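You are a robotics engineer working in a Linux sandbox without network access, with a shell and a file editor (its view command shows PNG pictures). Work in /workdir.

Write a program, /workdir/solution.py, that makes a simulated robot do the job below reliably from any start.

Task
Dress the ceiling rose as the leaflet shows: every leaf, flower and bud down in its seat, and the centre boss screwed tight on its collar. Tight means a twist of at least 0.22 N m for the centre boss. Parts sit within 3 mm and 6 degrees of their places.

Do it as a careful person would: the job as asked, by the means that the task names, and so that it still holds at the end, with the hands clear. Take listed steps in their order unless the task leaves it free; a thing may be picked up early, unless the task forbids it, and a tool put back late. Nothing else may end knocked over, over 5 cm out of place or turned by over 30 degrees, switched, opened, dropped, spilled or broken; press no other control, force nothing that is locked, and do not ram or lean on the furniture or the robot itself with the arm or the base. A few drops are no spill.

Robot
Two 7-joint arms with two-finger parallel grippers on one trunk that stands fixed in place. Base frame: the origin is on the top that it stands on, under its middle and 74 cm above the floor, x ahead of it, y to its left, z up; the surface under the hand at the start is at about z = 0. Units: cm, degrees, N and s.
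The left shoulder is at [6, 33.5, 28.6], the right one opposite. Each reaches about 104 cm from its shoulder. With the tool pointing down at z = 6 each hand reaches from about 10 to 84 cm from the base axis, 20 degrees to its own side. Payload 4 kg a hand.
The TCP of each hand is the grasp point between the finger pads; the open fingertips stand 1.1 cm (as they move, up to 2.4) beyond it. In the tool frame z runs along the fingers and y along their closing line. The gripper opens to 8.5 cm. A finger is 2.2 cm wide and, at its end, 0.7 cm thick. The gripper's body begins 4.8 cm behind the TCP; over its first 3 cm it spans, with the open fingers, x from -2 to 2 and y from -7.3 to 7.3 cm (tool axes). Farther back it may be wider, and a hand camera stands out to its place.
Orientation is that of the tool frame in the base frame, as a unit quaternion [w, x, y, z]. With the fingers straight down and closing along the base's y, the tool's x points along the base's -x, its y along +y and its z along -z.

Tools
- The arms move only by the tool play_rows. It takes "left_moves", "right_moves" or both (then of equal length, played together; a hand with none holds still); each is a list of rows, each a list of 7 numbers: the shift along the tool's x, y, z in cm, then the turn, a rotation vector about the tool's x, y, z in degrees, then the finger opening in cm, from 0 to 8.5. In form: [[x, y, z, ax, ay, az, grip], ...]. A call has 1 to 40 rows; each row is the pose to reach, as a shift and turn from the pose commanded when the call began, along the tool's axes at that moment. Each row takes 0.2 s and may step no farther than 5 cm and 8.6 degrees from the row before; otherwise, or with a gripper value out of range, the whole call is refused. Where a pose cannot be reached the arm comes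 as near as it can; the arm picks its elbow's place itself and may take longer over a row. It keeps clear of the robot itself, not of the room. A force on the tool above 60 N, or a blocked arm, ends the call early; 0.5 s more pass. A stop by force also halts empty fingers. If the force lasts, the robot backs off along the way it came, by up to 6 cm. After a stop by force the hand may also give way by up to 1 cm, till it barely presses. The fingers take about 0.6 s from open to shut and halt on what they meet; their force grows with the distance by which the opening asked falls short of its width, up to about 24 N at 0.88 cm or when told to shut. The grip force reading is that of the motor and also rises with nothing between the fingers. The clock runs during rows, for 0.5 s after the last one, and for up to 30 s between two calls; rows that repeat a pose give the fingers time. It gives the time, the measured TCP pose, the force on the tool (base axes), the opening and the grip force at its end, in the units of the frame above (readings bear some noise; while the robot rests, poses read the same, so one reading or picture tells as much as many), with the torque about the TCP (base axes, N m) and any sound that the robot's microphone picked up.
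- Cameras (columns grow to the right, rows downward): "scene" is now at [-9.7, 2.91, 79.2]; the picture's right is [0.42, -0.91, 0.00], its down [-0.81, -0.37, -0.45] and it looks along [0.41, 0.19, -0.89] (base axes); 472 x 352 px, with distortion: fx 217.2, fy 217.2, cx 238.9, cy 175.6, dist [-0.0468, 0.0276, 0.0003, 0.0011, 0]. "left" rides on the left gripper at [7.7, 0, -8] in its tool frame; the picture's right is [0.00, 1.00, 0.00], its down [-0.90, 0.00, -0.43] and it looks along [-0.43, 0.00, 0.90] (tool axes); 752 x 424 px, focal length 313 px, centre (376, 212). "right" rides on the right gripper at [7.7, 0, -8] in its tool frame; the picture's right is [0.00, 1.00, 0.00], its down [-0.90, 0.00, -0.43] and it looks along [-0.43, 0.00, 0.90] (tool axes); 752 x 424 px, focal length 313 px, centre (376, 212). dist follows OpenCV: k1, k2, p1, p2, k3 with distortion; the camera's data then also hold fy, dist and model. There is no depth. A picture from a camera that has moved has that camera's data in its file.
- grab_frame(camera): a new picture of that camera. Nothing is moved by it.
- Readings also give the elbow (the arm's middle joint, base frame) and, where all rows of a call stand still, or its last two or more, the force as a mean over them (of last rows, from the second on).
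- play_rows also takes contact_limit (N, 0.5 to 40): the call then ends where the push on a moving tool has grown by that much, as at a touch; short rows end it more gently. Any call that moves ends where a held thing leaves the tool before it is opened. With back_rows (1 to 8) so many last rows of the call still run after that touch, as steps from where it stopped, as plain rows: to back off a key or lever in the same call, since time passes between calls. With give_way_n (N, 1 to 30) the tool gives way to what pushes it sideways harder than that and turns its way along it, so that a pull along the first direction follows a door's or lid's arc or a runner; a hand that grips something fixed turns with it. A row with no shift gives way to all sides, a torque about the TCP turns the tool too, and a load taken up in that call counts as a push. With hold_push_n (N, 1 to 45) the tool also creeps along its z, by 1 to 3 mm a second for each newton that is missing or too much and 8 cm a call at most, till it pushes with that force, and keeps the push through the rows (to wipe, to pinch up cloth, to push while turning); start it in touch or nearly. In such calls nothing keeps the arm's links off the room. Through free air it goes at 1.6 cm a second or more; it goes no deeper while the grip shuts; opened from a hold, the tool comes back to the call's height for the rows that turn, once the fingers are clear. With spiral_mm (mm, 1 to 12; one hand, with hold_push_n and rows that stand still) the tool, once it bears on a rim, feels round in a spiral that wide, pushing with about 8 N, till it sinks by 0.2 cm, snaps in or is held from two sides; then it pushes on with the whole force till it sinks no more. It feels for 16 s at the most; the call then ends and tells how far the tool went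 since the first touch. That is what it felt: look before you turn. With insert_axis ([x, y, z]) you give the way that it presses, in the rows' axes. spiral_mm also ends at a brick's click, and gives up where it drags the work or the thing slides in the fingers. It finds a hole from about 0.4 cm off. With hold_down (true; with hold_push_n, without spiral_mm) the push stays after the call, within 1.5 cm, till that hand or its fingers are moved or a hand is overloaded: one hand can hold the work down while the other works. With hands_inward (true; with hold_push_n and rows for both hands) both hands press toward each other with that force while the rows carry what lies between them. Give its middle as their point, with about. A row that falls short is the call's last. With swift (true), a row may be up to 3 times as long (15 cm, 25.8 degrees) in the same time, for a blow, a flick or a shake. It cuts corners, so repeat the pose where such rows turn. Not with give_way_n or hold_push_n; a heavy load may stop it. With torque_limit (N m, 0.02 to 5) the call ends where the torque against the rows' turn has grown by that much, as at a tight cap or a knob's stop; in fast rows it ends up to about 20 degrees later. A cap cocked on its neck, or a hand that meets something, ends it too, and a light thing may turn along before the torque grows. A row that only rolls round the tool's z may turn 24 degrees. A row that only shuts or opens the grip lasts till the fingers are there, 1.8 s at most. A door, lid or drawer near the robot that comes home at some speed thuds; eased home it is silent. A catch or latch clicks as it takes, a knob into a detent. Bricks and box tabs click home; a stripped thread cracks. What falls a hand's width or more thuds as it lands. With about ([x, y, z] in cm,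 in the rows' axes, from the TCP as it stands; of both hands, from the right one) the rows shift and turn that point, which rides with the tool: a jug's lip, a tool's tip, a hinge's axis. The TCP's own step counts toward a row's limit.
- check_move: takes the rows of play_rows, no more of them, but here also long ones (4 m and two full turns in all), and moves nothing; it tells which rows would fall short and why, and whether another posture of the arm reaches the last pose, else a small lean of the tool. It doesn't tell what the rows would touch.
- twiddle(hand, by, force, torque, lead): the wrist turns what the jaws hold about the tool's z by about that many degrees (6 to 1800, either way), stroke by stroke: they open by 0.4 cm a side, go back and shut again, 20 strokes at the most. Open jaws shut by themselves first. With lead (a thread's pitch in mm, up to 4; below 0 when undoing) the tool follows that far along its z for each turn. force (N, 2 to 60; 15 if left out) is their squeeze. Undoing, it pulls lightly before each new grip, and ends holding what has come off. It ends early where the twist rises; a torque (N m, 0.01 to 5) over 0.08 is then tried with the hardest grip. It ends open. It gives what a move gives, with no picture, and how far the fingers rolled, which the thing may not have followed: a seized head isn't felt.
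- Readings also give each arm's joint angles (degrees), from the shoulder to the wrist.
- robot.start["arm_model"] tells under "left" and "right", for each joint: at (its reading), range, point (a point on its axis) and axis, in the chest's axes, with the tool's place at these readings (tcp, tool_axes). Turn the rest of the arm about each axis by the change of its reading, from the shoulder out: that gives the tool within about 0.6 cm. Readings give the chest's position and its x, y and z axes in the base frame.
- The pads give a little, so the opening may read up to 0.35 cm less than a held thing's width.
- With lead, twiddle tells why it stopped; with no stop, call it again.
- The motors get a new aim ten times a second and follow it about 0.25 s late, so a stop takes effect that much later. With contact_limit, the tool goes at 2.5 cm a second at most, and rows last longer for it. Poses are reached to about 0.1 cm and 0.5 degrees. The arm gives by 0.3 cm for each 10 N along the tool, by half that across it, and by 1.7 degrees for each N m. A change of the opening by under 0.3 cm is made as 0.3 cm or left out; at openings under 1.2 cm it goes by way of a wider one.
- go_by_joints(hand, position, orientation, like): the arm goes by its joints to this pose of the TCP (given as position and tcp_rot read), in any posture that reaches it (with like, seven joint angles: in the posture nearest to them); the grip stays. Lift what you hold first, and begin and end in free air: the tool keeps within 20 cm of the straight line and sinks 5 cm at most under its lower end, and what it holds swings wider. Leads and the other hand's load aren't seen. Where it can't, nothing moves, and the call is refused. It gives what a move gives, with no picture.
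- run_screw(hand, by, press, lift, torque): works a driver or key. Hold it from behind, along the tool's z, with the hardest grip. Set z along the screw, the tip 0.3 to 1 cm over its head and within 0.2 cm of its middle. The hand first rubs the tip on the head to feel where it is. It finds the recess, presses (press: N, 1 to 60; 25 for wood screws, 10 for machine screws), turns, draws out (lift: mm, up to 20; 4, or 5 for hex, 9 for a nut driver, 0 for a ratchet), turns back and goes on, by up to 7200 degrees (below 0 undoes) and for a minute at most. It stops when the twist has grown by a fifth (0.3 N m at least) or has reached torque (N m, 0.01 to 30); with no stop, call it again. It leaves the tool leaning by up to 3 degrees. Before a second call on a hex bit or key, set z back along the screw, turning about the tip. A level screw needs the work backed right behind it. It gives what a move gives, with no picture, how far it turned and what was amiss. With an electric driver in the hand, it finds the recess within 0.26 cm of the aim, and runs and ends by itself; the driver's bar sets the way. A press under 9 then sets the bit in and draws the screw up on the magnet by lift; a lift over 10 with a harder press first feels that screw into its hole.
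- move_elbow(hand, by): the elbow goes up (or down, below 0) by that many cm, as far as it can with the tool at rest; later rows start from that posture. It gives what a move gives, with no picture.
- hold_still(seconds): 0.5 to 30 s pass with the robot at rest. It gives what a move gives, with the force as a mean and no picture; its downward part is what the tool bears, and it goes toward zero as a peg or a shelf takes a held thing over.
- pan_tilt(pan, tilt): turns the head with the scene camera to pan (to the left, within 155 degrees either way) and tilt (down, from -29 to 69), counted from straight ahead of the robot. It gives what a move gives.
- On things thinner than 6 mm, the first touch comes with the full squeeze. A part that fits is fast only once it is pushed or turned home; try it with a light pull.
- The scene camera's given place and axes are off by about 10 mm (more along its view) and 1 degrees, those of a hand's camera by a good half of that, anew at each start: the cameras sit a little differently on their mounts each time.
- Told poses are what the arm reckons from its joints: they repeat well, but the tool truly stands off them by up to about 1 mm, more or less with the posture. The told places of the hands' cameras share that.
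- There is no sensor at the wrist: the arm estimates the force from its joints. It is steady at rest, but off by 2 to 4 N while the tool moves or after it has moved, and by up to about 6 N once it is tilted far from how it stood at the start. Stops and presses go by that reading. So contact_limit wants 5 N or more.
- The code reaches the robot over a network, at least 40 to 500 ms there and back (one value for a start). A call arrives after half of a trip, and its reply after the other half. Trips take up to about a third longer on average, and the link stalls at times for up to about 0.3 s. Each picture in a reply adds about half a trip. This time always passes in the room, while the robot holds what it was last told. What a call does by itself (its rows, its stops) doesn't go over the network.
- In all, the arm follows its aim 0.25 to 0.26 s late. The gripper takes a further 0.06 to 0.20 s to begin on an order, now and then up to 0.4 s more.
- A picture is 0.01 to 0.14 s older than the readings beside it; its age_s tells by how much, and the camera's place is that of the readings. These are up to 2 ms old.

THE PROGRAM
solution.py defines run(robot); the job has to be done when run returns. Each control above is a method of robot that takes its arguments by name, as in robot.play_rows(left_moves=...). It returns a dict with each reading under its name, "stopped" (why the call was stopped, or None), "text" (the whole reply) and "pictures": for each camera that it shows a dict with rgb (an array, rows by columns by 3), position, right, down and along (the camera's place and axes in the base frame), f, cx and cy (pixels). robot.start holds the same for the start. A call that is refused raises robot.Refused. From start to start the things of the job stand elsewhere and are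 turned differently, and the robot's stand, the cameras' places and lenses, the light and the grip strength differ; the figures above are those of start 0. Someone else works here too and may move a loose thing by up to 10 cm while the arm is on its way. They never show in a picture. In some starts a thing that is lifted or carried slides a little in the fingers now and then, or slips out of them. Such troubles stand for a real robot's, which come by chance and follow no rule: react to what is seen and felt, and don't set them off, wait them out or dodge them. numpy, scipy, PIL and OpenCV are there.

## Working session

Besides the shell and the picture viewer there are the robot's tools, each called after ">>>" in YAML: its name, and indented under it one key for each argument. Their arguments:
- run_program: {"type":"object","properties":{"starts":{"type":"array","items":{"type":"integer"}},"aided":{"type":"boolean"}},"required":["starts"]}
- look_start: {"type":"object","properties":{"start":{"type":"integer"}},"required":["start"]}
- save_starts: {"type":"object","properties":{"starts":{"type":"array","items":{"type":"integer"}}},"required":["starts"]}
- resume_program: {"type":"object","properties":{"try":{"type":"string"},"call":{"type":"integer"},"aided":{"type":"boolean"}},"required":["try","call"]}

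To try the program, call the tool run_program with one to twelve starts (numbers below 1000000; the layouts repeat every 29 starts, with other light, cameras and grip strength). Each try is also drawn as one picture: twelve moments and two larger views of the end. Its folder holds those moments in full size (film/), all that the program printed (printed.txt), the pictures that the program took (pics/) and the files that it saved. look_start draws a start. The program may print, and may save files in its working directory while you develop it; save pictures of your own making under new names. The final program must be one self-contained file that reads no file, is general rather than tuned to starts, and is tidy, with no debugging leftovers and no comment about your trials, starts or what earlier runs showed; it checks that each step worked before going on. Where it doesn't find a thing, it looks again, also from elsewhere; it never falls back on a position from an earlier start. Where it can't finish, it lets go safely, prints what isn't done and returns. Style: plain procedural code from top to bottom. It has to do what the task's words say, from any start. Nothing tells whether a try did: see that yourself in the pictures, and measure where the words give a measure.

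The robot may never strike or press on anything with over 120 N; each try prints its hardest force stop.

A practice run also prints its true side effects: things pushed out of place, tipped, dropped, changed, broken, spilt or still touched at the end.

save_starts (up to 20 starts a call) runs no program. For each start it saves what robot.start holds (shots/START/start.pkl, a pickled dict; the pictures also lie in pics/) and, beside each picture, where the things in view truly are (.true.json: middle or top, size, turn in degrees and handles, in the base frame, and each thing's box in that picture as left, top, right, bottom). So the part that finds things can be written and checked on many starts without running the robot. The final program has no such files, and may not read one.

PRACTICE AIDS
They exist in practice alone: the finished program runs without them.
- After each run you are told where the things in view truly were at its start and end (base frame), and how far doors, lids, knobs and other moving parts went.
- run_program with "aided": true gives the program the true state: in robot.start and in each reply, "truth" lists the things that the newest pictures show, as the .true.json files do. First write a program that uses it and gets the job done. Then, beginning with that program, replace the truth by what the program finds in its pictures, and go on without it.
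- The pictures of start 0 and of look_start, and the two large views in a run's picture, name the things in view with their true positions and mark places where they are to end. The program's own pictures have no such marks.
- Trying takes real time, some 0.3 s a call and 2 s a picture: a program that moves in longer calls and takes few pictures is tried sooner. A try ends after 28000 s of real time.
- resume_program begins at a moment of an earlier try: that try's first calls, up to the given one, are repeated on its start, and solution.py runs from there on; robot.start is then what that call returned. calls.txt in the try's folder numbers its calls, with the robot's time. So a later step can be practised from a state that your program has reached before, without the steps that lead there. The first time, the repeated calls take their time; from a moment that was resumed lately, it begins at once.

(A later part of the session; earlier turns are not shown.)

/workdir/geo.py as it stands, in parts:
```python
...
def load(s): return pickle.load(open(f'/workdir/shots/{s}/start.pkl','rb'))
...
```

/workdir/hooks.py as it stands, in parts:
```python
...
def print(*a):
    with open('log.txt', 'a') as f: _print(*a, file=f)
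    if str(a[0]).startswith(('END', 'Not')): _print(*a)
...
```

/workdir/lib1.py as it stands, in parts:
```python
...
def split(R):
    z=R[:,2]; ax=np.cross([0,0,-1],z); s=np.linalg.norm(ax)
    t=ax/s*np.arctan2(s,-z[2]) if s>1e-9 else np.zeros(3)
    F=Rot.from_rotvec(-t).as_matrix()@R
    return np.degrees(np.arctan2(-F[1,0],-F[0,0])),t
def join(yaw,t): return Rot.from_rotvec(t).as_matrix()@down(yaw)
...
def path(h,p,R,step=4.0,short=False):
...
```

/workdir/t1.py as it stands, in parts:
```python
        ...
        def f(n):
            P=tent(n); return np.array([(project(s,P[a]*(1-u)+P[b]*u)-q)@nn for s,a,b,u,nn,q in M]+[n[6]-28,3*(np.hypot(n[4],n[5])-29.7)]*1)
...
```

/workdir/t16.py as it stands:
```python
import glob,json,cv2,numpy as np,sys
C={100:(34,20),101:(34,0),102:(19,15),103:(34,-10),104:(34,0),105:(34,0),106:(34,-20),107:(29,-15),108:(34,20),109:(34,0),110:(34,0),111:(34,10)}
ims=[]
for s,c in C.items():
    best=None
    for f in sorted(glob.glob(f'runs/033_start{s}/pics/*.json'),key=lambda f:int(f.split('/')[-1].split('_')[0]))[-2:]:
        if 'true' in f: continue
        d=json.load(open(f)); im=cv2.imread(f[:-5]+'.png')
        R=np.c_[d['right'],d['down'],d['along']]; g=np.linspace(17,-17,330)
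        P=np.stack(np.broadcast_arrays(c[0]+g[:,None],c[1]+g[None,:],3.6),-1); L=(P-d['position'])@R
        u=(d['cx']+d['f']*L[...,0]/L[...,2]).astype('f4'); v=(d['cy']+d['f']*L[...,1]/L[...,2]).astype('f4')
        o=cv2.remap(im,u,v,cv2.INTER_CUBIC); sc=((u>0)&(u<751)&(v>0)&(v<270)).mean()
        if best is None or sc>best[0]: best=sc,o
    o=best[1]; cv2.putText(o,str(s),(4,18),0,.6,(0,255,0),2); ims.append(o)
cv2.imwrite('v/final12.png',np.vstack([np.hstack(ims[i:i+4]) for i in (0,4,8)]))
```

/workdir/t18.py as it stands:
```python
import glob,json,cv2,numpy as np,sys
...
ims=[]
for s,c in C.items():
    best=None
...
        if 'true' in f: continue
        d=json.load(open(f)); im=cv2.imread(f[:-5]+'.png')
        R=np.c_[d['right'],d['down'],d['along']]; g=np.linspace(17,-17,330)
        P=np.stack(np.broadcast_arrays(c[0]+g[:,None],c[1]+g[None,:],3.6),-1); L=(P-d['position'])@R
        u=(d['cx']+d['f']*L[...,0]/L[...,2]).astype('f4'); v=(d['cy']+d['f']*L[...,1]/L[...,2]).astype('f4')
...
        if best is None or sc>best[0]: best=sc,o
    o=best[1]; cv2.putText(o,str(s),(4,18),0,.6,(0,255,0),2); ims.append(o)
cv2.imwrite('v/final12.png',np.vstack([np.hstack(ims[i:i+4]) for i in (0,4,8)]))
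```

>>> run_program:
  starts: [111,112,113,114,115,116,117,118,119,120,121,122]
  aided: false

```text
start 111: the program ran to its end; ended at 1578 s after 921 calls; force stops 0; side effects: none; picture: runs/037_start111/film.png
truly, at the start (base frame, cm): plaster leaf middle [4.4, 22.1, 1.0], turned -68.0 degrees; plaster flower middle [6.9, -9.9, 1.0], turned -61.0 degrees; plaster bud middle [41.7, -22.9, 1.3], turned 155.0 degrees; plaster leaf middle [24.1, 34.1, 1.0], turned -66.0 degrees; plaster flower middle [15.1, -21.7, 1.0], turned -5.0 degrees; plaster bud middle [32.4, -19.9, 1.3], turned -41.0 degrees; plaster leaf middle [50.4, 50.4, 1.0], turned -57.0 degrees; plaster flower middle [13.5, -15.9, 1.0], turned 59.0 degrees; plaster bud middle [19.3, -30.5, 1.3], turned -53.0 degrees; plaster leaf middle [33.7, 31.3, 1.0], turned -53.0 degrees; plaster flower middle [21.7, -21.5, 1.0], turned 139.0 degrees; plaster bud middle [44.1, -16.8, 1.3], turned -140.0 degrees; plaster leaf middle [33.3, 42.3, 1.0], turned -141.0 degrees; plaster flower middle [30.4, -13.4, 1.0], turned 10.0 degrees; plaster leaf middle [32.4, 52.7, 1.0], turned -113.0 degrees; plaster flower middle [50.3, -16.3, 1.0], turned -62.0 degrees
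truly, at the end (base frame, cm): plaster leaf middle [41.8, 5.4, 3.6], turned -30.0 degrees; plaster flower middle [23.0, 9.9, 3.6], turned -135.0 degrees; plaster bud middle [37.2, 15.5, 3.9], turned -177.0 degrees; plaster leaf middle [33.9, 1.0, 3.6], turned -90.0 degrees; plaster flower middle [39.5, 19.5, 3.6], turned -71.0 degrees; plaster bud middle [37.3, 4.5, 3.9], turned 15.0 degrees; plaster leaf middle [41.9, 14.5, 3.6], turned 30.0 degrees; plaster flower middle [28.4, 0.5, 3.6], turned -32.0 degrees; plaster bud middle [40.5, 10.0, 3.9], turned -106.0 degrees; plaster leaf middle [26.2, 5.4, 3.6], turned -151.0 degrees; plaster flower middle [39.5, 0.5, 3.6], turned 42.0 degrees; plaster bud middle [27.6, 9.9, 3.9], turned -133.0 degrees; plaster leaf middle [26.3, 14.5, 3.6], turned 149.0 degrees; plaster flower middle [45.0, 10.1, 3.6], turned 50.0 degrees; plaster bud middle [30.8, 15.5, 3.9], turned 7.0 degrees; plaster leaf middle [34.0, 19.1, 3.6], turned 90.0 degrees

start 112: the program ran to its end; ended at 1628 s after 909 calls; force stops 0; side effects: none; picture: runs/037_start112/film.png
truly, at the start (base frame, cm): plaster leaf middle [51.2, 51.8, 1.0], turned 42.0 degrees; plaster flower middle [11.6, -20.6, 1.0], turned -169.0 degrees; plaster bud middle [45.3, -16.1, 1.3], turned 90.0 degrees; plaster leaf middle [18.5, 42.7, 1.0], turned -21.0 degrees; plaster flower middle [25.1, -16.5, 1.0], turned 41.0 degrees; plaster bud middle [40.8, -20.4, 1.3], turned 111.0 degrees; plaster leaf middle [31.9, 41.4, 1.0], turned 159.0 degrees; plaster flower middle [39.4, -13.1, 1.0], turned -43.0 degrees; plaster bud middle [41.0, -33.6, 1.3], turned 136.0 degrees; plaster leaf middle [36.3, 32.3, 1.0], turned -15.0 degrees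; plaster flower middle [10.0, -6.9, 1.0], turned -27.0 degrees; plaster leaf middle [55.0, 42.0, 1.0], turned 135.0 degrees; plaster flower middle [26.0, -28.5, 1.0], turned -100.0 degrees; plaster bud middle [44.4, -26.6, 1.3], turned 115.0 degrees; plaster leaf middle [35.9, 56.4, 1.0], turned -74.0 degrees; plaster flower middle [52.5, -18.9, 1.0], turned -137.0 degrees
truly, at the end (base frame, cm): plaster leaf middle [41.8, 5.4, 3.6], turned -30.0 degrees; plaster flower middle [23.0, 9.9, 3.6], turned 108.0 degrees; plaster bud middle [37.2, 15.5, 3.9], turned 142.0 degrees; plaster leaf middle [26.2, 14.6, 3.6], turned 150.0 degrees; plaster flower middle [39.6, 19.5, 3.6], turned -59.0 degrees; plaster bud middle [30.7, 4.4, 3.9], turned -159.0 degrees; plaster leaf middle [33.9, 18.9, 3.6], turned 90.0 degrees; plaster flower middle [45.1, 10.0, 3.6], turned -59.0 degrees; plaster bud middle [30.8, 15.6, 3.9], turned 133.0 degrees; plaster leaf middle [34.0, 0.9, 3.6], turned -90.0 degrees; plaster flower middle [28.4, 19.5, 3.6], turned 103.0 degrees; plaster bud middle [27.6, 10.0, 3.9], turned -47.0 degrees; plaster leaf middle [41.7, 14.5, 3.6], turned 31.0 degrees; plaster flower middle [28.4, 0.5, 3.6], turned -61.0 degrees; plaster bud middle [40.4, 9.9, 3.9], turned -165.0 degrees; plaster leaf middle [26.2, 5.5, 3.6], turned -151.0 degrees

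start 113: the program ran to its end; ended at 1810 s after 925 calls; force stops 0; side effects: none; picture: runs/037_start113/film.png
truly, at the start (base frame, cm): plaster leaf middle [27.8, 29.9, 1.0], turned -12.0 degrees; plaster flower middle [19.9, -20.1, 1.0], turned 15.0 degrees; plaster bud middle [37.8, -14.5, 1.3], turned -80.0 degrees; plaster leaf middle [15.4, 39.2, 1.0], turned -163.0 degrees; plaster flower middle [39.7, -22.8, 1.0], turned 153.0 degrees; plaster leaf middle [15.0, 23.0, 1.0], turned -95.0 degrees; plaster flower middle [11.5, -21.3, 1.0], turned 72.0 degrees; plaster bud middle [36.7, -36.6, 1.3], turned -31.0 degrees; plaster leaf middle [35.4, 40.5, 1.0], turned -36.0 degrees; plaster flower middle [22.1, -28.1, 1.0], turned 98.0 degrees; plaster bud middle [52.2, -26.2, 1.3], turned -135.0 degrees; plaster leaf middle [38.2, 27.8, 1.0], turned -143.0 degrees; plaster flower middle [43.6, -30.8, 1.0], turned -27.0 degrees; plaster bud middle [51.5, -13.9, 1.3], turned 168.0 degrees; plaster leaf middle [44.7, 54.9, 1.0], turned -9.0 degrees; plaster flower middle [50.7, -18.9, 1.0], turned 39.0 degrees
truly, at the end (base frame, cm): plaster leaf middle [26.1, 9.6, 3.6], turned 150.0 degrees; plaster flower middle [28.4, -4.5, 3.6], turned 45.0 degrees; plaster bud middle [30.8, -0.6, 3.9], turned -104.0 degrees; plaster leaf middle [41.7, 9.5, 3.6], turned 30.0 degrees; plaster flower middle [39.5, 14.6, 3.6], turned 123.0 degrees; plaster bud middle [40.4, 4.9, 3.9], turned -164.0 degrees; plaster leaf middle [26.2, 0.5, 3.6], turned -150.0 degrees; plaster flower middle [23.1, 5.0, 3.6], turned -12.0 degrees; plaster bud middle [37.3, -0.5, 3.9], turned 97.0 degrees; plaster leaf middle [34.0, -4.0, 3.6], turned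 -89.0 degrees; plaster flower middle [39.5, -4.5, 3.6], turned 42.0 degrees; plaster bud middle [27.6, 5.1, 3.9], turned -173.0 degrees; plaster leaf middle [33.9, 14.1, 3.6], turned 89.0 degrees; plaster flower middle [28.6, 14.5, 3.6], turned 66.0 degrees; plaster bud middle [30.9, 10.5, 3.9], turned -87.0 degrees; plaster leaf middle [41.9, 0.5, 3.6], turned -30.0 degrees

start 114: the program ran to its end; ended at 1845 s after 973 calls; force stops 0; side effects: none; picture: runs/037_start114/film.png
truly, at the start (base frame, cm): plaster leaf middle [8.4, 13.5, 1.0], turned 57.0 degrees; plaster flower middle [34.6, -17.5, 1.0], turned -53.0 degrees; plaster bud middle [49.1, -18.5, 1.3], turned -8.0 degrees; plaster flower middle [49.2, -27.8, 1.0], turned -45.0 degrees; plaster bud middle [23.7, -31.1, 1.3], turned 35.0 degrees; plaster leaf middle [7.5, 51.2, 1.0], turned 149.0 degrees; plaster flower middle [10.5, 2.3, 1.0], turned 13.0 degrees; plaster bud middle [35.3, -28.7, 1.3], turned 74.0 degrees; plaster leaf middle [54.9, 35.9, 1.0], turned -161.0 degrees; plaster flower middle [25.2, -19.2, 1.0], turned 119.0 degrees; plaster bud middle [28.1, -11.2, 1.3], turned 39.0 degrees; plaster leaf middle [28.1, 33.5, 1.0], turned -88.0 degrees; plaster flower middle [41.4, -14.4, 1.0], turned -136.0 degrees; plaster bud middle [8.6, -7.1, 1.3], turned -144.0 degrees; plaster leaf middle [19.6, 38.1, 1.0], turned 64.0 degrees; plaster flower middle [11.7, -24.6, 1.0], turned -12.0 degrees
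truly, at the end (base frame, cm): plaster leaf middle [41.8, 14.6, 3.6], turned 30.0 degrees; plaster flower middle [45.0, 9.9, 3.6], turned 1.0 degrees; plaster bud middle [30.9, 4.5, 3.9], turned -172.0 degrees; plaster leaf middle [34.1, 0.9, 3.6], turned -91.0 degrees; plaster flower middle [39.6, 19.6, 3.6], turned -54.0 degrees; plaster bud middle [40.5, 10.0, 3.9], turned 56.0 degrees; plaster leaf middle [41.8, 5.4, 3.6], turned -30.0 degrees; plaster flower middle [28.5, 19.6, 3.6], turned -13.0 degrees; plaster bud middle [37.2, 4.4, 3.9], turned 96.0 degrees; plaster leaf middle [34.0, 18.9, 3.6], turned 90.0 degrees; plaster flower middle [28.5, 0.4, 3.6], turned 162.0 degrees; plaster bud middle [37.2, 15.5, 3.9], turned 136.0 degrees; plaster leaf middle [26.1, 5.5, 3.6], turned -149.0 degrees; plaster flower middle [39.5, 0.4, 3.6], turned -158.0 degrees; plaster bud middle [30.8, 15.5, 3.9], turned 177.0 degrees; plaster leaf middle [26.2, 14.6, 3.6], turned 151.0 degrees

start 115: the program ran to its end; ended at 1555 s after 928 calls; force stops 0; side effects: none; picture: runs/037_start115/film.png
truly, at the start (base frame, cm): plaster leaf middle [33.9, 49.3, 1.0], turned -54.0 degrees; plaster flower middle [40.5, -26.6, 1.0], turned 77.0 degrees; plaster bud middle [26.3, -9.8, 1.3], turned -148.0 degrees; plaster flower middle [24.3, -31.8, 1.0], turned -132.0 degrees; plaster bud middle [28.1, -20.6, 1.3], turned -8.0 degrees; plaster leaf middle [41.3, 37.3, 1.0], turned 48.0 degrees; plaster flower middle [14.5, -4.7, 1.0], turned 139.0 degrees; plaster bud middle [40.7, -20.6, 1.3], turned 28.0 degrees; plaster leaf middle [28.9, 33.2, 1.0], turned 36.0 degrees; plaster flower middle [12.3, -18.6, 1.0], turned -133.0 degrees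; plaster bud middle [38.5, -36.8, 1.3], turned 90.0 degrees; plaster leaf middle [16.3, 35.7, 1.0], turned -54.0 degrees; plaster flower middle [40.6, -14.5, 1.0], turned -61.0 degrees; plaster bud middle [50.8, -19.6, 1.3], turned 172.0 degrees; plaster leaf middle [10.2, 18.2, 1.0], turned -100.0 degrees; plaster flower middle [31.4, -15.8, 1.0], turned 166.0 degrees
truly, at the end (base frame, cm): plaster leaf middle [26.2, 5.5, 3.6], turned -150.0 degrees; plaster flower middle [39.5, 19.5, 3.6], turned 89.0 degrees; plaster bud middle [37.2, 4.5, 3.9], turned -109.0 degrees; plaster leaf middle [34.0, 18.9, 3.6], turned 89.0 degrees; plaster flower middle [23.1, 10.0, 3.6], turned -157.0 degrees; plaster bud middle [27.6, 10.1, 3.9], turned -53.0 degrees; plaster leaf middle [41.8, 14.5, 3.6], turned 30.0 degrees; plaster flower middle [39.6, 0.4, 3.6], turned 133.0 degrees; plaster bud middle [37.2, 15.6, 3.9], turned -23.0 degrees; plaster leaf middle [41.9, 5.5, 3.6], turned -30.0 degrees; plaster flower middle [28.5, 19.5, 3.6], turned -20.0 degrees; plaster bud middle [30.8, 15.6, 3.9], turned 6.0 degrees; plaster leaf middle [26.2, 14.5, 3.6], turned 150.0 degrees; plaster flower middle [45.0, 10.0, 3.6], turned -51.0 degrees; plaster bud middle [30.8, 4.4, 3.9], turned -112.0 degrees; plaster leaf middle [34.0, 1.0, 3.6], turned -89.0 degrees

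start 116: the program ran to its end; ended at 2058 s after 1107 calls; force stops 0; side effects: none; picture: runs/037_start116/film.png
truly, at the start (base frame, cm): plaster leaf middle [15.3, 74.7, 1.0], turned -109.0 degrees; plaster flower middle [10.1, -7.2, 1.0], turned -94.0 degrees; plaster leaf middle [49.8, 60.9, 1.0], turned 27.0 degrees; plaster flower middle [21.5, -11.4, 1.0], turned -136.0 degrees; plaster bud middle [42.6, -0.3, 1.3], turned 156.0 degrees; plaster flower middle [39.0, 7.9, 1.0], turned 13.0 degrees; plaster leaf middle [22.0, 44.5, 1.0], turned 20.0 degrees; plaster flower middle [21.9, 0.1, 1.0], turned 145.0 degrees; plaster bud middle [3.9, -15.3, 1.3], turned -123.0 degrees; plaster leaf middle [0.4, 45.4, 1.0], turned -89.0 degrees; plaster flower middle [10.1, 12.7, 1.0], turned -86.0 degrees; plaster bud middle [25.6, -5.1, 1.3], turned 178.0 degrees; plaster flower middle [36.5, 1.1, 1.0], turned 145.0 degrees; plaster bud middle [19.9, -16.5, 1.3], turned 69.0 degrees; fluted collar middle [47.9, 48.0, 0.7], turned 85.0 degrees; centre boss middle [35.5, 55.6, 1.7], turned 50.0 degrees
truly, at the end (base frame, cm): plaster leaf middle [29.0, 16.0, 3.6], turned -90.0 degrees; plaster flower middle [23.6, 34.5, 3.6], turned -38.0 degrees; plaster bud middle [25.9, 19.4, 3.9], turned 11.0 degrees; plaster leaf middle [36.8, 20.5, 3.6], turned -30.0 degrees; plaster flower middle [34.6, 34.5, 3.6], turned 159.0 degrees; plaster bud middle [22.7, 25.0, 3.9], turned -171.0 degrees; plaster leaf middle [36.9, 29.6, 3.6], turned 30.0 degrees; plaster flower middle [34.6, 15.4, 3.6], turned 163.0 degrees; plaster bud middle [25.8, 30.6, 3.9], turned -130.0 degrees; plaster leaf middle [29.0, 34.0, 3.6], turned 89.0 degrees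; plaster flower middle [23.5, 15.5, 3.6], turned 168.0 degrees; plaster bud middle [32.3, 30.5, 3.9], turned -33.0 degrees; plaster leaf middle [21.2, 29.4, 3.6], turned 151.0 degrees; plaster flower middle [40.0, 24.9, 3.6], turned 67.0 degrees; plaster bud middle [32.3, 19.4, 3.9], turned -180.0 degrees; plaster leaf middle [21.3, 20.5, 3.6], turned -150.0 degrees

start 117: the program ran to its end; ended at 1525 s after 957 calls; force stops 0; side effects: none; picture: runs/037_start117/film.png
truly, at the start (base frame, cm): plaster leaf middle [5.4, 20.3, 1.0], turned 37.0 degrees; plaster flower middle [35.6, -15.3, 1.0], turned -120.0 degrees; plaster bud middle [50.0, -24.7, 1.3], turned -149.0 degrees; plaster leaf middle [49.5, 43.8, 1.0], turned 0.0 degrees; plaster flower middle [13.0, -4.6, 1.0], turned 65.0 degrees; plaster bud middle [40.7, -11.5, 1.3], turned -80.0 degrees; plaster leaf middle [24.3, 36.8, 1.0], turned 102.0 degrees; plaster flower middle [38.0, -33.4, 1.0], turned 101.0 degrees; plaster bud middle [43.3, -19.4, 1.3], turned -93.0 degrees; plaster leaf middle [35.9, 32.7, 1.0], turned 122.0 degrees; plaster flower middle [46.6, -9.4, 1.0], turned -10.0 degrees; plaster bud middle [18.8, -8.4, 1.3], turned 98.0 degrees; plaster leaf middle [26.5, 59.8, 1.0], turned -52.0 degrees; plaster flower middle [21.4, -18.9, 1.0], turned -1.0 degrees; plaster bud middle [32.1, -24.6, 1.3], turned 58.0 degrees; plaster flower middle [15.4, -27.9, 1.0], turned 100.0 degrees
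truly, at the end (base frame, cm): plaster leaf middle [34.0, 1.1, 3.6], turned -90.0 degrees; plaster flower middle [45.1, 10.0, 3.6], turned -162.0 degrees; plaster bud middle [40.4, 10.0, 3.9], turned -100.0 degrees; plaster leaf middle [26.1, 5.5, 3.6], turned -150.0 degrees; plaster flower middle [39.5, 0.5, 3.6], turned 54.0 degrees; plaster bud middle [37.2, 4.4, 3.9], turned 18.0 degrees; plaster leaf middle [41.8, 5.4, 3.6], turned -30.0 degrees; plaster flower middle [28.5, 0.4, 3.6], turned -105.0 degrees; plaster bud middle [37.1, 15.5, 3.9], turned -141.0 degrees; plaster leaf middle [33.9, 19.0, 3.6], turned 90.0 degrees; plaster flower middle [39.6, 19.5, 3.6], turned 1.0 degrees; plaster bud middle [27.6, 9.9, 3.9], turned 169.0 degrees; plaster leaf middle [41.8, 14.4, 3.6], turned 30.0 degrees; plaster flower middle [22.9, 9.9, 3.6], turned 29.0 degrees; plaster bud middle [30.7, 4.5, 3.9], turned 130.0 degrees; plaster leaf middle [26.3, 14.5, 3.6], turned 150.0 degrees

start 118: the program ran to its end; ended at 1494 s after 873 calls; force stops 0; side effects: none; picture: runs/037_start118/film.png
truly, at the start (base frame, cm): plaster leaf middle [44.1, 14.4, 1.0], turned -148.0 degrees; plaster flower middle [44.1, -29.1, 1.0], turned -118.0 degrees; plaster bud middle [51.5, -37.7, 1.3], turned -36.0 degrees; plaster leaf middle [19.3, 10.5, 1.0], turned -149.0 degrees; plaster flower middle [44.3, -45.8, 1.0], turned -63.0 degrees; plaster bud middle [15.7, -14.7, 1.3], turned 169.0 degrees; plaster leaf middle [4.0, 24.1, 1.0], turned 5.0 degrees; plaster bud middle [50.2, -46.1, 1.3], turned -1.0 degrees; plaster leaf middle [33.2, 9.2, 1.0], turned 107.0 degrees; plaster flower middle [38.1, -30.4, 1.0], turned -165.0 degrees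; plaster bud middle [42.3, -39.4, 1.3], turned -53.0 degrees; plaster leaf middle [25.8, 22.5, 1.0], turned -178.0 degrees; plaster flower middle [28.8, -40.9, 1.0], turned -77.0 degrees; plaster bud middle [20.3, -32.1, 1.3], turned -168.0 degrees; plaster leaf middle [52.4, 32.6, 1.0], turned -61.0 degrees; plaster flower middle [25.0, -50.2, 1.0], turned 124.0 degrees
truly, at the end (base frame, cm): plaster leaf middle [26.3, -5.5, 3.6], turned 150.0 degrees; plaster flower middle [39.5, -19.4, 3.6], turned -118.0 degrees; plaster bud middle [37.2, -15.6, 3.9], turned 23.0 degrees; plaster leaf middle [34.0, -0.9, 3.6], turned 90.0 degrees; plaster flower middle [44.9, -10.1, 3.6], turned 93.0 degrees; plaster bud middle [30.8, -15.6, 3.9], turned -134.0 degrees; plaster leaf middle [26.2, -14.6, 3.6], turned -149.0 degrees; plaster flower middle [28.5, -0.5, 3.6], turned -133.0 degrees; plaster bud middle [40.4, -10.1, 3.9], turned 17.0 degrees; plaster leaf middle [41.8, -14.6, 3.6], turned -30.0 degrees; plaster flower middle [39.4, -0.5, 3.6], turned -115.0 degrees; plaster bud middle [27.5, -10.0, 3.9], turned 51.0 degrees; plaster leaf middle [33.9, -19.0, 3.6], turned -90.0 degrees; plaster flower middle [28.5, -19.6, 3.6], turned -61.0 degrees; plaster bud middle [37.2, -4.5, 3.9], turned 90.0 degrees; plaster leaf middle [41.8, -5.4, 3.6], turned 30.0 degrees

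start 119: the program ran to its end; ended at 1531 s after 943 calls; force stops 0; side effects: none; picture: runs/037_start119/film.png
truly, at the start (base frame, cm): plaster leaf middle [18.4, 37.1, 1.0], turned -71.0 degrees; plaster flower middle [14.8, -5.3, 1.0], turned 93.0 degrees; plaster leaf middle [27.3, 39.8, 1.0], turned -159.0 degrees; plaster flower middle [39.7, -21.0, 1.0], turned 68.0 degrees; plaster bud middle [4.7, -18.6, 1.3], turned -92.0 degrees; plaster flower middle [13.7, 1.2, 1.0], turned 144.0 degrees; plaster bud middle [44.2, -31.8, 1.3], turned 118.0 degrees; plaster leaf middle [42.9, 45.4, 1.0], turned -5.0 degrees; plaster flower middle [21.3, -22.1, 1.0], turned 149.0 degrees; plaster bud middle [49.3, -17.0, 1.3], turned 101.0 degrees; plaster leaf middle [30.2, 55.4, 1.0], turned -42.0 degrees; plaster flower middle [28.1, -8.1, 1.0], turned -38.0 degrees; plaster bud middle [46.7, -21.2, 1.3], turned 19.0 degrees; plaster leaf middle [54.9, 43.7, 1.0], turned -68.0 degrees; plaster flower middle [54.7, -21.7, 1.0], turned 119.0 degrees; plaster bud middle [36.0, -12.2, 1.3], turned -72.0 degrees
truly, at the end (base frame, cm): plaster leaf middle [41.8, 5.4, 3.6], turned -30.0 degrees; plaster flower middle [39.6, 19.6, 3.6], turned 27.0 degrees; plaster bud middle [37.2, 4.5, 3.9], turned 75.0 degrees; plaster leaf middle [26.3, 14.5, 3.6], turned 150.0 degrees; plaster flower middle [45.0, 10.1, 3.6], turned 92.0 degrees; plaster bud middle [27.7, 10.0, 3.9], turned 102.0 degrees; plaster leaf middle [33.9, 19.0, 3.6], turned 90.0 degrees; plaster flower middle [23.0, 9.9, 3.6], turned 37.0 degrees; plaster bud middle [30.7, 15.5, 3.9], turned 114.0 degrees; plaster leaf middle [41.8, 14.6, 3.6], turned 30.0 degrees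; plaster flower middle [28.6, 19.6, 3.6], turned -93.0 degrees; plaster bud middle [40.5, 10.1, 3.9], turned -92.0 degrees; plaster leaf middle [26.2, 5.5, 3.6], turned -150.0 degrees; plaster flower middle [28.5, 0.4, 3.6], turned -125.0 degrees; plaster bud middle [30.8, 4.4, 3.9], turned 37.0 degrees; plaster leaf middle [34.1, 1.0, 3.6], turned -90.0 degrees

start 120: the program ran to its end; ended at 2061 s after 1011 calls; force stops 0; side effects: none; picture: runs/037_start120/film.png
truly, at the start (base frame, cm): plaster leaf middle [43.7, 31.3, 1.0], turned -76.0 degrees; plaster flower middle [43.2, -46.3, 1.0], turned 104.0 degrees; plaster bud middle [33.7, -31.1, 1.3], turned -137.0 degrees; plaster leaf middle [45.9, 45.6, 1.0], turned -97.0 degrees; plaster flower middle [33.9, -24.3, 1.0], turned -164.0 degrees; plaster leaf middle [18.4, 40.9, 1.0], turned 81.0 degrees; plaster flower middle [26.1, -25.4, 1.0], turned 152.0 degrees; plaster bud middle [13.3, -28.4, 1.3], turned -104.0 degrees; plaster leaf middle [32.8, 20.4, 1.0], turned 56.0 degrees; plaster flower middle [13.0, 4.7, 1.0], turned 76.0 degrees; plaster bud middle [39.4, -17.1, 1.3], turned -117.0 degrees; plaster leaf middle [14.3, 20.1, 1.0], turned -169.0 degrees; plaster flower middle [12.3, -2.6, 1.0], turned 117.0 degrees; plaster bud middle [19.3, -22.3, 1.3], turned -141.0 degrees; plaster leaf middle [58.4, 23.7, 1.0], turned 72.0 degrees; plaster flower middle [47.9, -33.0, 1.0], turned 127.0 degrees
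truly, at the end (base frame, cm): plaster leaf middle [34.0, -9.0, 3.6], turned -90.0 degrees; plaster flower middle [28.5, -9.5, 3.6], turned -139.0 degrees; plaster bud middle [30.7, -5.6, 3.9], turned 8.0 degrees; plaster leaf middle [41.8, -4.4, 3.6], turned -30.0 degrees; plaster flower middle [28.6, 9.5, 3.6], turned -106.0 degrees; plaster bud middle [37.1, -5.5, 3.9], turned 102.0 degrees; plaster leaf middle [26.2, 4.4, 3.6], turned 150.0 degrees; plaster flower middle [23.0, 0.0, 3.6], turned -178.0 degrees; plaster bud middle [30.8, 5.5, 3.9], turned -132.0 degrees; plaster leaf middle [41.7, 4.5, 3.6], turned 31.0 degrees; plaster flower middle [39.4, 9.5, 3.6], turned -96.0 degrees; plaster bud middle [27.7, 0.0, 3.9], turned -26.0 degrees; plaster leaf middle [34.1, 9.0, 3.6], turned 90.0 degrees; plaster flower middle [39.6, -9.6, 3.6], turned -118.0 degrees; plaster bud middle [40.4, -0.1, 3.9], turned -77.0 degrees; plaster leaf middle [26.2, -4.6, 3.6], turned -150.0 degrees

start 121: the program ran to its end; ended at 1589 s after 937 calls; force stops 0; side effects: none; picture: runs/037_start121/film.png
truly, at the start (base frame, cm): plaster leaf middle [41.0, 52.1, 1.0], turned 175.0 degrees; plaster flower middle [9.8, 22.6, 1.0], turned 9.0 degrees; plaster bud middle [21.7, -12.6, 1.3], turned -49.0 degrees; plaster leaf middle [36.3, 42.3, 1.0], turned 150.0 degrees; plaster flower middle [14.3, 10.6, 1.0], turned 144.0 degrees; plaster bud middle [42.8, -2.6, 1.3], turned -97.0 degrees; plaster leaf middle [44.7, 43.1, 1.0], turned -91.0 degrees; plaster flower middle [50.9, -12.9, 1.0], turned -3.0 degrees; plaster flower middle [37.5, -8.5, 1.0], turned 20.0 degrees; plaster bud middle [34.2, 1.3, 1.3], turned -55.0 degrees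; plaster leaf middle [26.1, 47.0, 1.0], turned -94.0 degrees; plaster flower middle [13.1, -17.5, 1.0], turned -104.0 degrees; plaster leaf middle [44.5, 59.8, 1.0], turned -39.0 degrees; plaster flower middle [52.6, -1.3, 1.0], turned 150.0 degrees; plaster bud middle [37.4, -22.9, 1.3], turned -51.0 degrees; centre boss middle [10.1, 58.9, 1.7], turned -77.0 degrees
truly, at the end (base frame, cm): plaster leaf middle [41.9, 24.5, 3.6], turned 30.0 degrees; plaster flower middle [45.0, 19.9, 3.6], turned -39.0 degrees; plaster leaf middle [34.0, 11.1, 3.6], turned -90.0 degrees; plaster flower middle [28.5, 29.4, 3.6], turned 144.0 degrees; plaster leaf middle [26.2, 24.4, 3.6], turned 150.0 degrees; plaster flower middle [39.4, 10.4, 3.6], turned 112.0 degrees; plaster bud middle [30.7, 25.5, 3.9], turned -156.0 degrees; plaster leaf middle [34.0, 28.9, 3.6], turned 90.0 degrees; plaster flower middle [28.4, 10.4, 3.6], turned 61.0 degrees; plaster leaf middle [26.2, 15.5, 3.6], turned -150.0 degrees; plaster flower middle [39.6, 29.5, 3.6], turned -103.0 degrees; plaster bud middle [27.5, 20.1, 3.9], turned 115.0 degrees; plaster leaf middle [41.9, 15.5, 3.6], turned -30.0 degrees; plaster flower middle [23.0, 19.9, 3.6], turned 26.0 degrees; plaster bud middle [37.1, 25.5, 3.9], turned -78.0 degrees; fluted collar middle [34.0, 20.1, 3.3], turned -114.0 degrees

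start 122: the program ran to its end; ended at 1615 s after 947 calls; force stops 0; side effects: none; picture: runs/037_start122/film.png
truly, at the start (base frame, cm): plaster leaf middle [14.0, -18.8, 1.0], turned 60.0 degrees; plaster bud middle [51.3, -52.4, 1.3], turned -136.0 degrees; plaster leaf middle [12.8, 6.2, 1.0], turned -163.0 degrees; plaster bud middle [16.8, -29.3, 1.3], turned -30.0 degrees; plaster leaf middle [29.6, 11.1, 1.0], turned -75.0 degrees; plaster flower middle [28.8, -46.2, 1.0], turned 5.0 degrees; plaster bud middle [51.6, -17.7, 1.3], turned -166.0 degrees; plaster leaf middle [14.4, 19.5, 1.0], turned -42.0 degrees; plaster flower middle [21.7, -43.8, 1.0], turned 113.0 degrees; plaster bud middle [41.3, -35.8, 1.3], turned 154.0 degrees; plaster leaf middle [39.8, 26.7, 1.0], turned 105.0 degrees; plaster flower middle [33.2, -33.7, 1.0], turned -70.0 degrees; plaster bud middle [22.4, -27.8, 1.3], turned 88.0 degrees; plaster leaf middle [56.0, 31.2, 1.0], turned -71.0 degrees; plaster flower middle [50.3, -33.0, 1.0], turned -152.0 degrees; plaster bud middle [31.0, -28.6, 1.3], turned -58.0 degrees
truly, at the end (base frame, cm): plaster leaf middle [26.3, -5.6, 3.6], turned 150.0 degrees; plaster flower middle [39.4, -0.5, 3.6], turned -154.0 degrees; plaster bud middle [30.8, -4.5, 3.9], turned -34.0 degrees; plaster leaf middle [34.0, -19.0, 3.6], turned -89.0 degrees; plaster flower middle [28.5, -0.6, 3.6], turned 72.0 degrees; plaster bud middle [30.7, -15.6, 3.9], turned 152.0 degrees; plaster leaf middle [26.2, -14.4, 3.6], turned -150.0 degrees; plaster flower middle [39.5, -19.5, 3.6], turned 70.0 degrees; plaster bud middle [27.5, -10.0, 3.9], turned -166.0 degrees; plaster leaf middle [41.8, -14.4, 3.6],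 turned -29.0 degrees; plaster flower middle [23.0, -9.9, 3.6], turned -149.0 degrees; plaster bud middle [37.1, -15.5, 3.9], turned -136.0 degrees; plaster leaf middle [34.0, -1.1, 3.6], turned 90.0 degrees; plaster flower middle [28.4, -19.5, 3.6], turned -104.0 degrees; plaster bud middle [37.1, -4.5, 3.9], turned 71.0 degrees; plaster leaf middle [41.8, -5.4, 3.6], turned 30.0 degrees
```

```bash
cd /workdir; md5sum solution.py final_keep.py runs/037_start122/solution.py
sed -e 's/033_start/037_start/' -e 's/^C=.*/C={111:(34,10),112:(34,10),113:(34,5),114:(34,10),115:(34,10),116:(29,25),117:(34,10),118:(34,-10),119:(34,10),120:(34,0),121:(34,20),122:(34,-10)}/' -e 's/\[-2:\]/[-4:]/' -e "s/sc=((u>0)/sc=(d['position'][2]>38 and int(f.split('\/')[-1].split('_')[0])>0)+((u>0)/" t16.py > t18.py; python3 t18.py
python3 - <<'EOF'
import glob,json,os,ast,builtins
for s in range(111,123):
    R=f'/workdir/runs/037_start{s}'
    T=[l.split() for l in open(R+'/calls.txt')]
    G=[i for i,t in enumerate(T) if t[3]=='grab_frame']
    F=sorted(glob.glob(R+'/pics/*.json'),key=lambda f:int(f.split('/')[-1].split('_')[0])); F=[f for f in F if not f.split('/')[-1].startswith('000')]
    H=[json.load(open(f))['position'][2]>38 for f in F]
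    tw=[round(float(T[i][1])-float(T[i-1][1])) for i in range(len(T)) if T[i][3]=='twiddle']
    print(s,'printed',os.path.getsize(R+'/printed.txt'),'calls',len(T),tw,''.join('H' if h else '.' for h in H[17:]))
    first=next(k for k in range(18,len(H)) if all(H[k:k+5]))
    for k in range(first+5,len(G)-4):
        if H[k] and not H[k-1]: print('    ',F[k-1].split('/')[-1][:-5],''.join({'go_by_joints':'j','play_rows':'p','grab_frame':'G','twiddle':'T'}[t[3]] for t in T[G[k-2]:G[k]+1]))
t=ast.parse(open('/workdir/solution.py').read())
used={n.id for n in ast.walk(t) if isinstance(n,ast.Name) and isinstance(n.ctx,ast.Load)}
made={n.id for n in ast.walk(t) if isinstance(n,ast.Name) and isinstance(n.ctx,ast.Store)}|{n.name for n in ast.walk(t) if isinstance(n,(ast.FunctionDef,ast.ClassDef,ast.ExceptHandler)) and n.name}|{n.arg for n in ast.walk(t) if isinstance(n,ast.arg)}|{(n.asname or n.name) for n in ast.walk(t) if isinstance(n,ast.alias)}
print('unused',made-used,'undefined',used-made-set(dir(builtins)))
import symtable
def walk(st):
    for c in st.get_children():
        for y in c.get_symbols():
            if y.is_global() and y.is_referenced() and y.get_name() not in top: print('undefined global',c.get_name(),y.get_name())
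        walk(c)
st=symtable.symtable(open('/workdir/solution.py').read(),'s','exec'); top={y.get_name() for y in st.get_symbols() if y.is_assigned() or y.is_imported() or y.is_namespace()}|set(dir(builtins)); walk(st)
EOF
```

```text
6edf6ccf8e58b32a7991d18a2a0a78f6  solution.py
6edf6ccf8e58b32a7991d18a2a0a78f6  final_keep.py
6edf6ccf8e58b32a7991d18a2a0a78f6  runs/037_start122/solution.py
111 printed 0 calls 921 [60, 66, 54] ..HHHHHHHHHHHH.............................................................HH........................HH
     759_right GppppGpppjppjjjG
112 printed 0 calls 909 [60, 66, 12] ..HHHHHHHHHHHH...................................................................................HH
113 printed 0 calls 925 [60, 68, 12] ..HHHHHHHHHHHHHH...................................................................................HH
114 printed 0 calls 973 [65, 52, 12] ..HHHHHHHHHHHH...........................................................................................HH
115 printed 0 calls 928 [60, 66, 12] ..HHHHHHHHHHHH...........HH..........................................................................HH
     341_left GpppGpjjG
116 printed 0 calls 1107 [63, 63, 12] ..HHHHHHHHHHHHH........HH...................................................................HH.....HH................HH
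     296_left GppppGpppjppjjG
     958_right GppppGppppjjjjpppjjG
     996_right GjjjGpjpppppppjjjjjpppppjjjG
117 printed 0 calls 957 [60, 66, 12] ..HHHHHHHHHHHH.........................................................HH..............................HH
     733_right GpppGpjjG
118 printed 0 calls 873 [64, 53, 12] ..HHHHHHHHHHHH...................................................................................HH
119 printed 0 calls 943 [60, 66, 12] ..HHHHHHHHHHHH...........................................................HH............................HH
     774_right GppGpjjjjG
120 printed 0 calls 1011 [60, 66, 12] ..HHHHHHHHHHHHH..........................................................................................HH
121 printed 0 calls 937 [61, 66, 12] ..HHHHHHHHHHHHHH.....................................................................................HH
122 printed 0 calls 947 [61, 66, 23] ..HHHHHHHHHHHH.....................................................................................HH
unused {'back_project', '_'} undefined set()
```

View /workdir/v/final12.png

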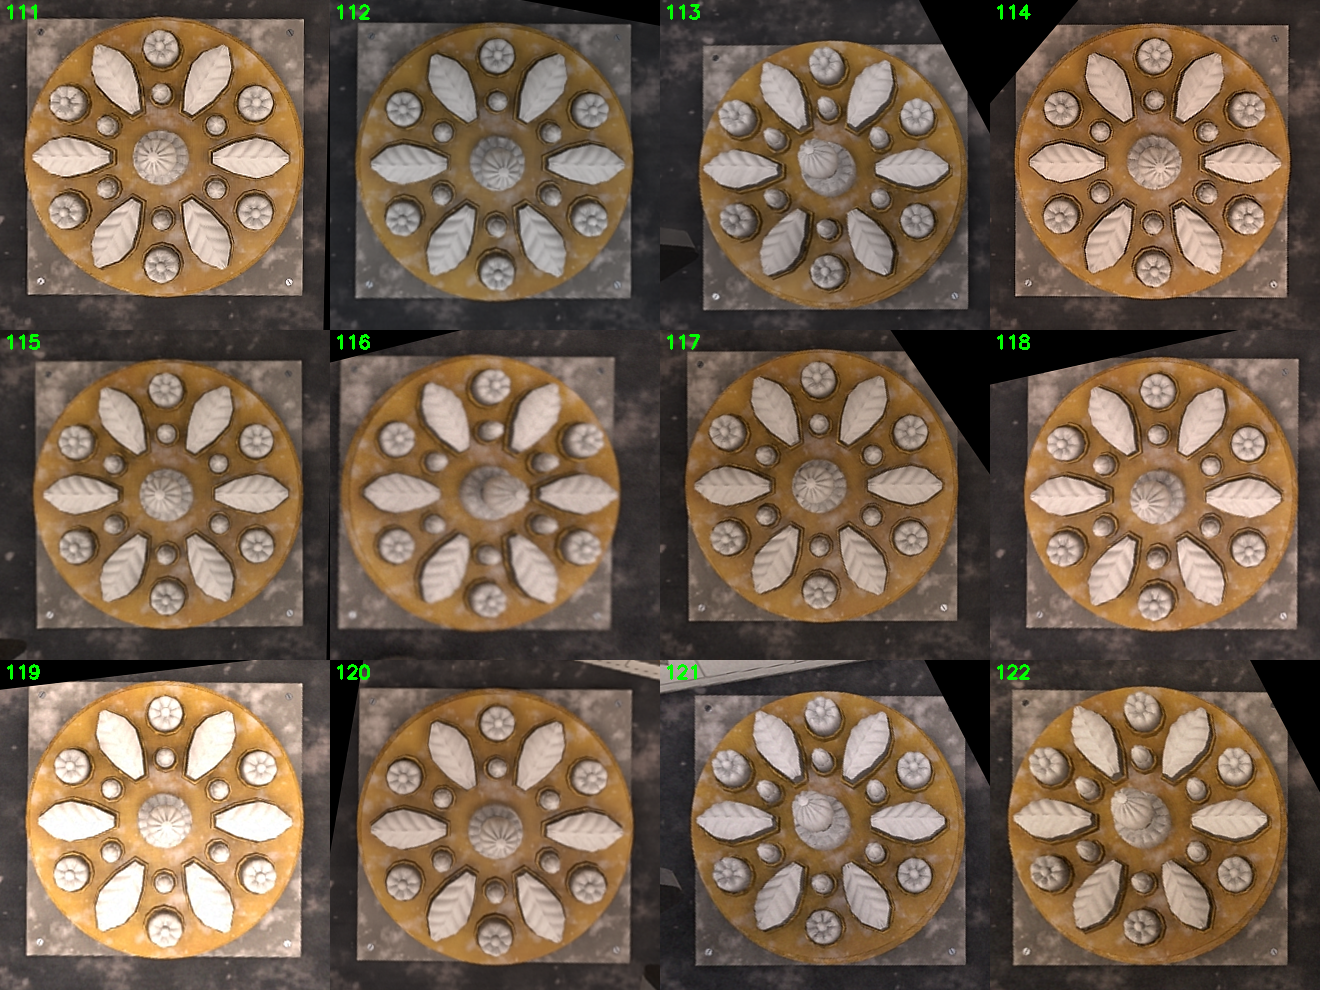

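```bash
cd /workdir && md5sum solution.py final_keep.py && wc -l solution.py && grep -n "back_project" solution.py && cat t17.py t18.py && cat build.sh
```

```text
6edf6ccf8e58b32a7991d18a2a0a78f6  solution.py
6edf6ccf8e58b32a7991d18a2a0a78f6  final_keep.py
1716 solution.py
268:def back_project(shot, pixels, z):
import glob,cv2,numpy as np,sys
def sheet(run,spec,cols=4,out='v/ev.png'):
    ims=[]
    for s,nums in spec:
        F=sorted(glob.glob(f'runs/{run}_start{s}/pics/*.png'),key=lambda f:int(f.split('/')[-1].split('_')[0])); N=[int(f.split('/')[-1].split('_')[0]) for f in F]
        for n,k in nums:
            f=F[N.index(n)+k]; o=cv2.resize(cv2.imread(f)[::-1,::-1],(376,212),interpolation=cv2.INTER_AREA); cv2.putText(o,f'{s} {f.split("/")[-1][:-4]}',(4,16),0,.5,(0,255,0),1); ims.append(o)
    while len(ims)%cols: ims.append(ims[0]*0)
    cv2.imwrite(out,np.vstack([np.hstack(ims[i:i+cols]) for i in range(0,len(ims),cols)]))
if __name__=='__main__':
    sheet('033',[(107,[(415,k) for k in range(-1,11)]),(109,[(278,k) for k in range(0,4)]),(111,[(n,k) for n in (625,745,839) for k in range(0,4)])])
import glob,json,cv2,numpy as np,sys
C={111:(34,10),112:(34,10),113:(34,5),114:(34,10),115:(34,10),116:(29,25),117:(34,10),118:(34,-10),119:(34,10),120:(34,0),121:(34,20),122:(34,-10)}
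ims=[]
for s,c in C.items():
    best=None
    for f in sorted(glob.glob(f'runs/037_start{s}/pics/*.json'),key=lambda f:int(f.split('/')[-1].split('_')[0]))[-4:]:
        if 'true' in f: continue
        d=json.load(open(f)); im=cv2.imread(f[:-5]+'.png')
        R=np.c_[d['right'],d['down'],d['along']]; g=np.linspace(17,-17,330)
        P=np.stack(np.broadcast_arrays(c[0]+g[:,None],c[1]+g[None,:],3.6),-1); L=(P-d['position'])@R
        u=(d['cx']+d['f']*L[...,0]/L[...,2]).astype('f4'); v=(d['cy']+d['f']*L[...,1]/L[...,2]).astype('f4')
        o=cv2.remap(im,u,v,cv2.INTER_CUBIC); sc=(d['position'][2]>38 and int(f.split('/')[-1].split('_')[0])>0)+((u>0)&(u<751)&(v>0)&(v<270)).mean()
        if best is None or sc>best[0]: best=sc,o
    o=best[1]; cv2.putText(o,str(s),(4,18),0,.6,(0,255,0),2); ims.append(o)
cv2.imwrite('v/final12.png',np.vstack([np.hstack(ims[i:i+4]) for i in (0,4,8)]))
cd /workdir; cat src/[a-z]_*.py > solution.py; [ "$1" = final ] || cat hooks.py >> solution.py; python3 -c "import ast;ast.parse(open('solution.py').read())"; python3 -m pyflakes solution.py 2>/dev/null | head
```

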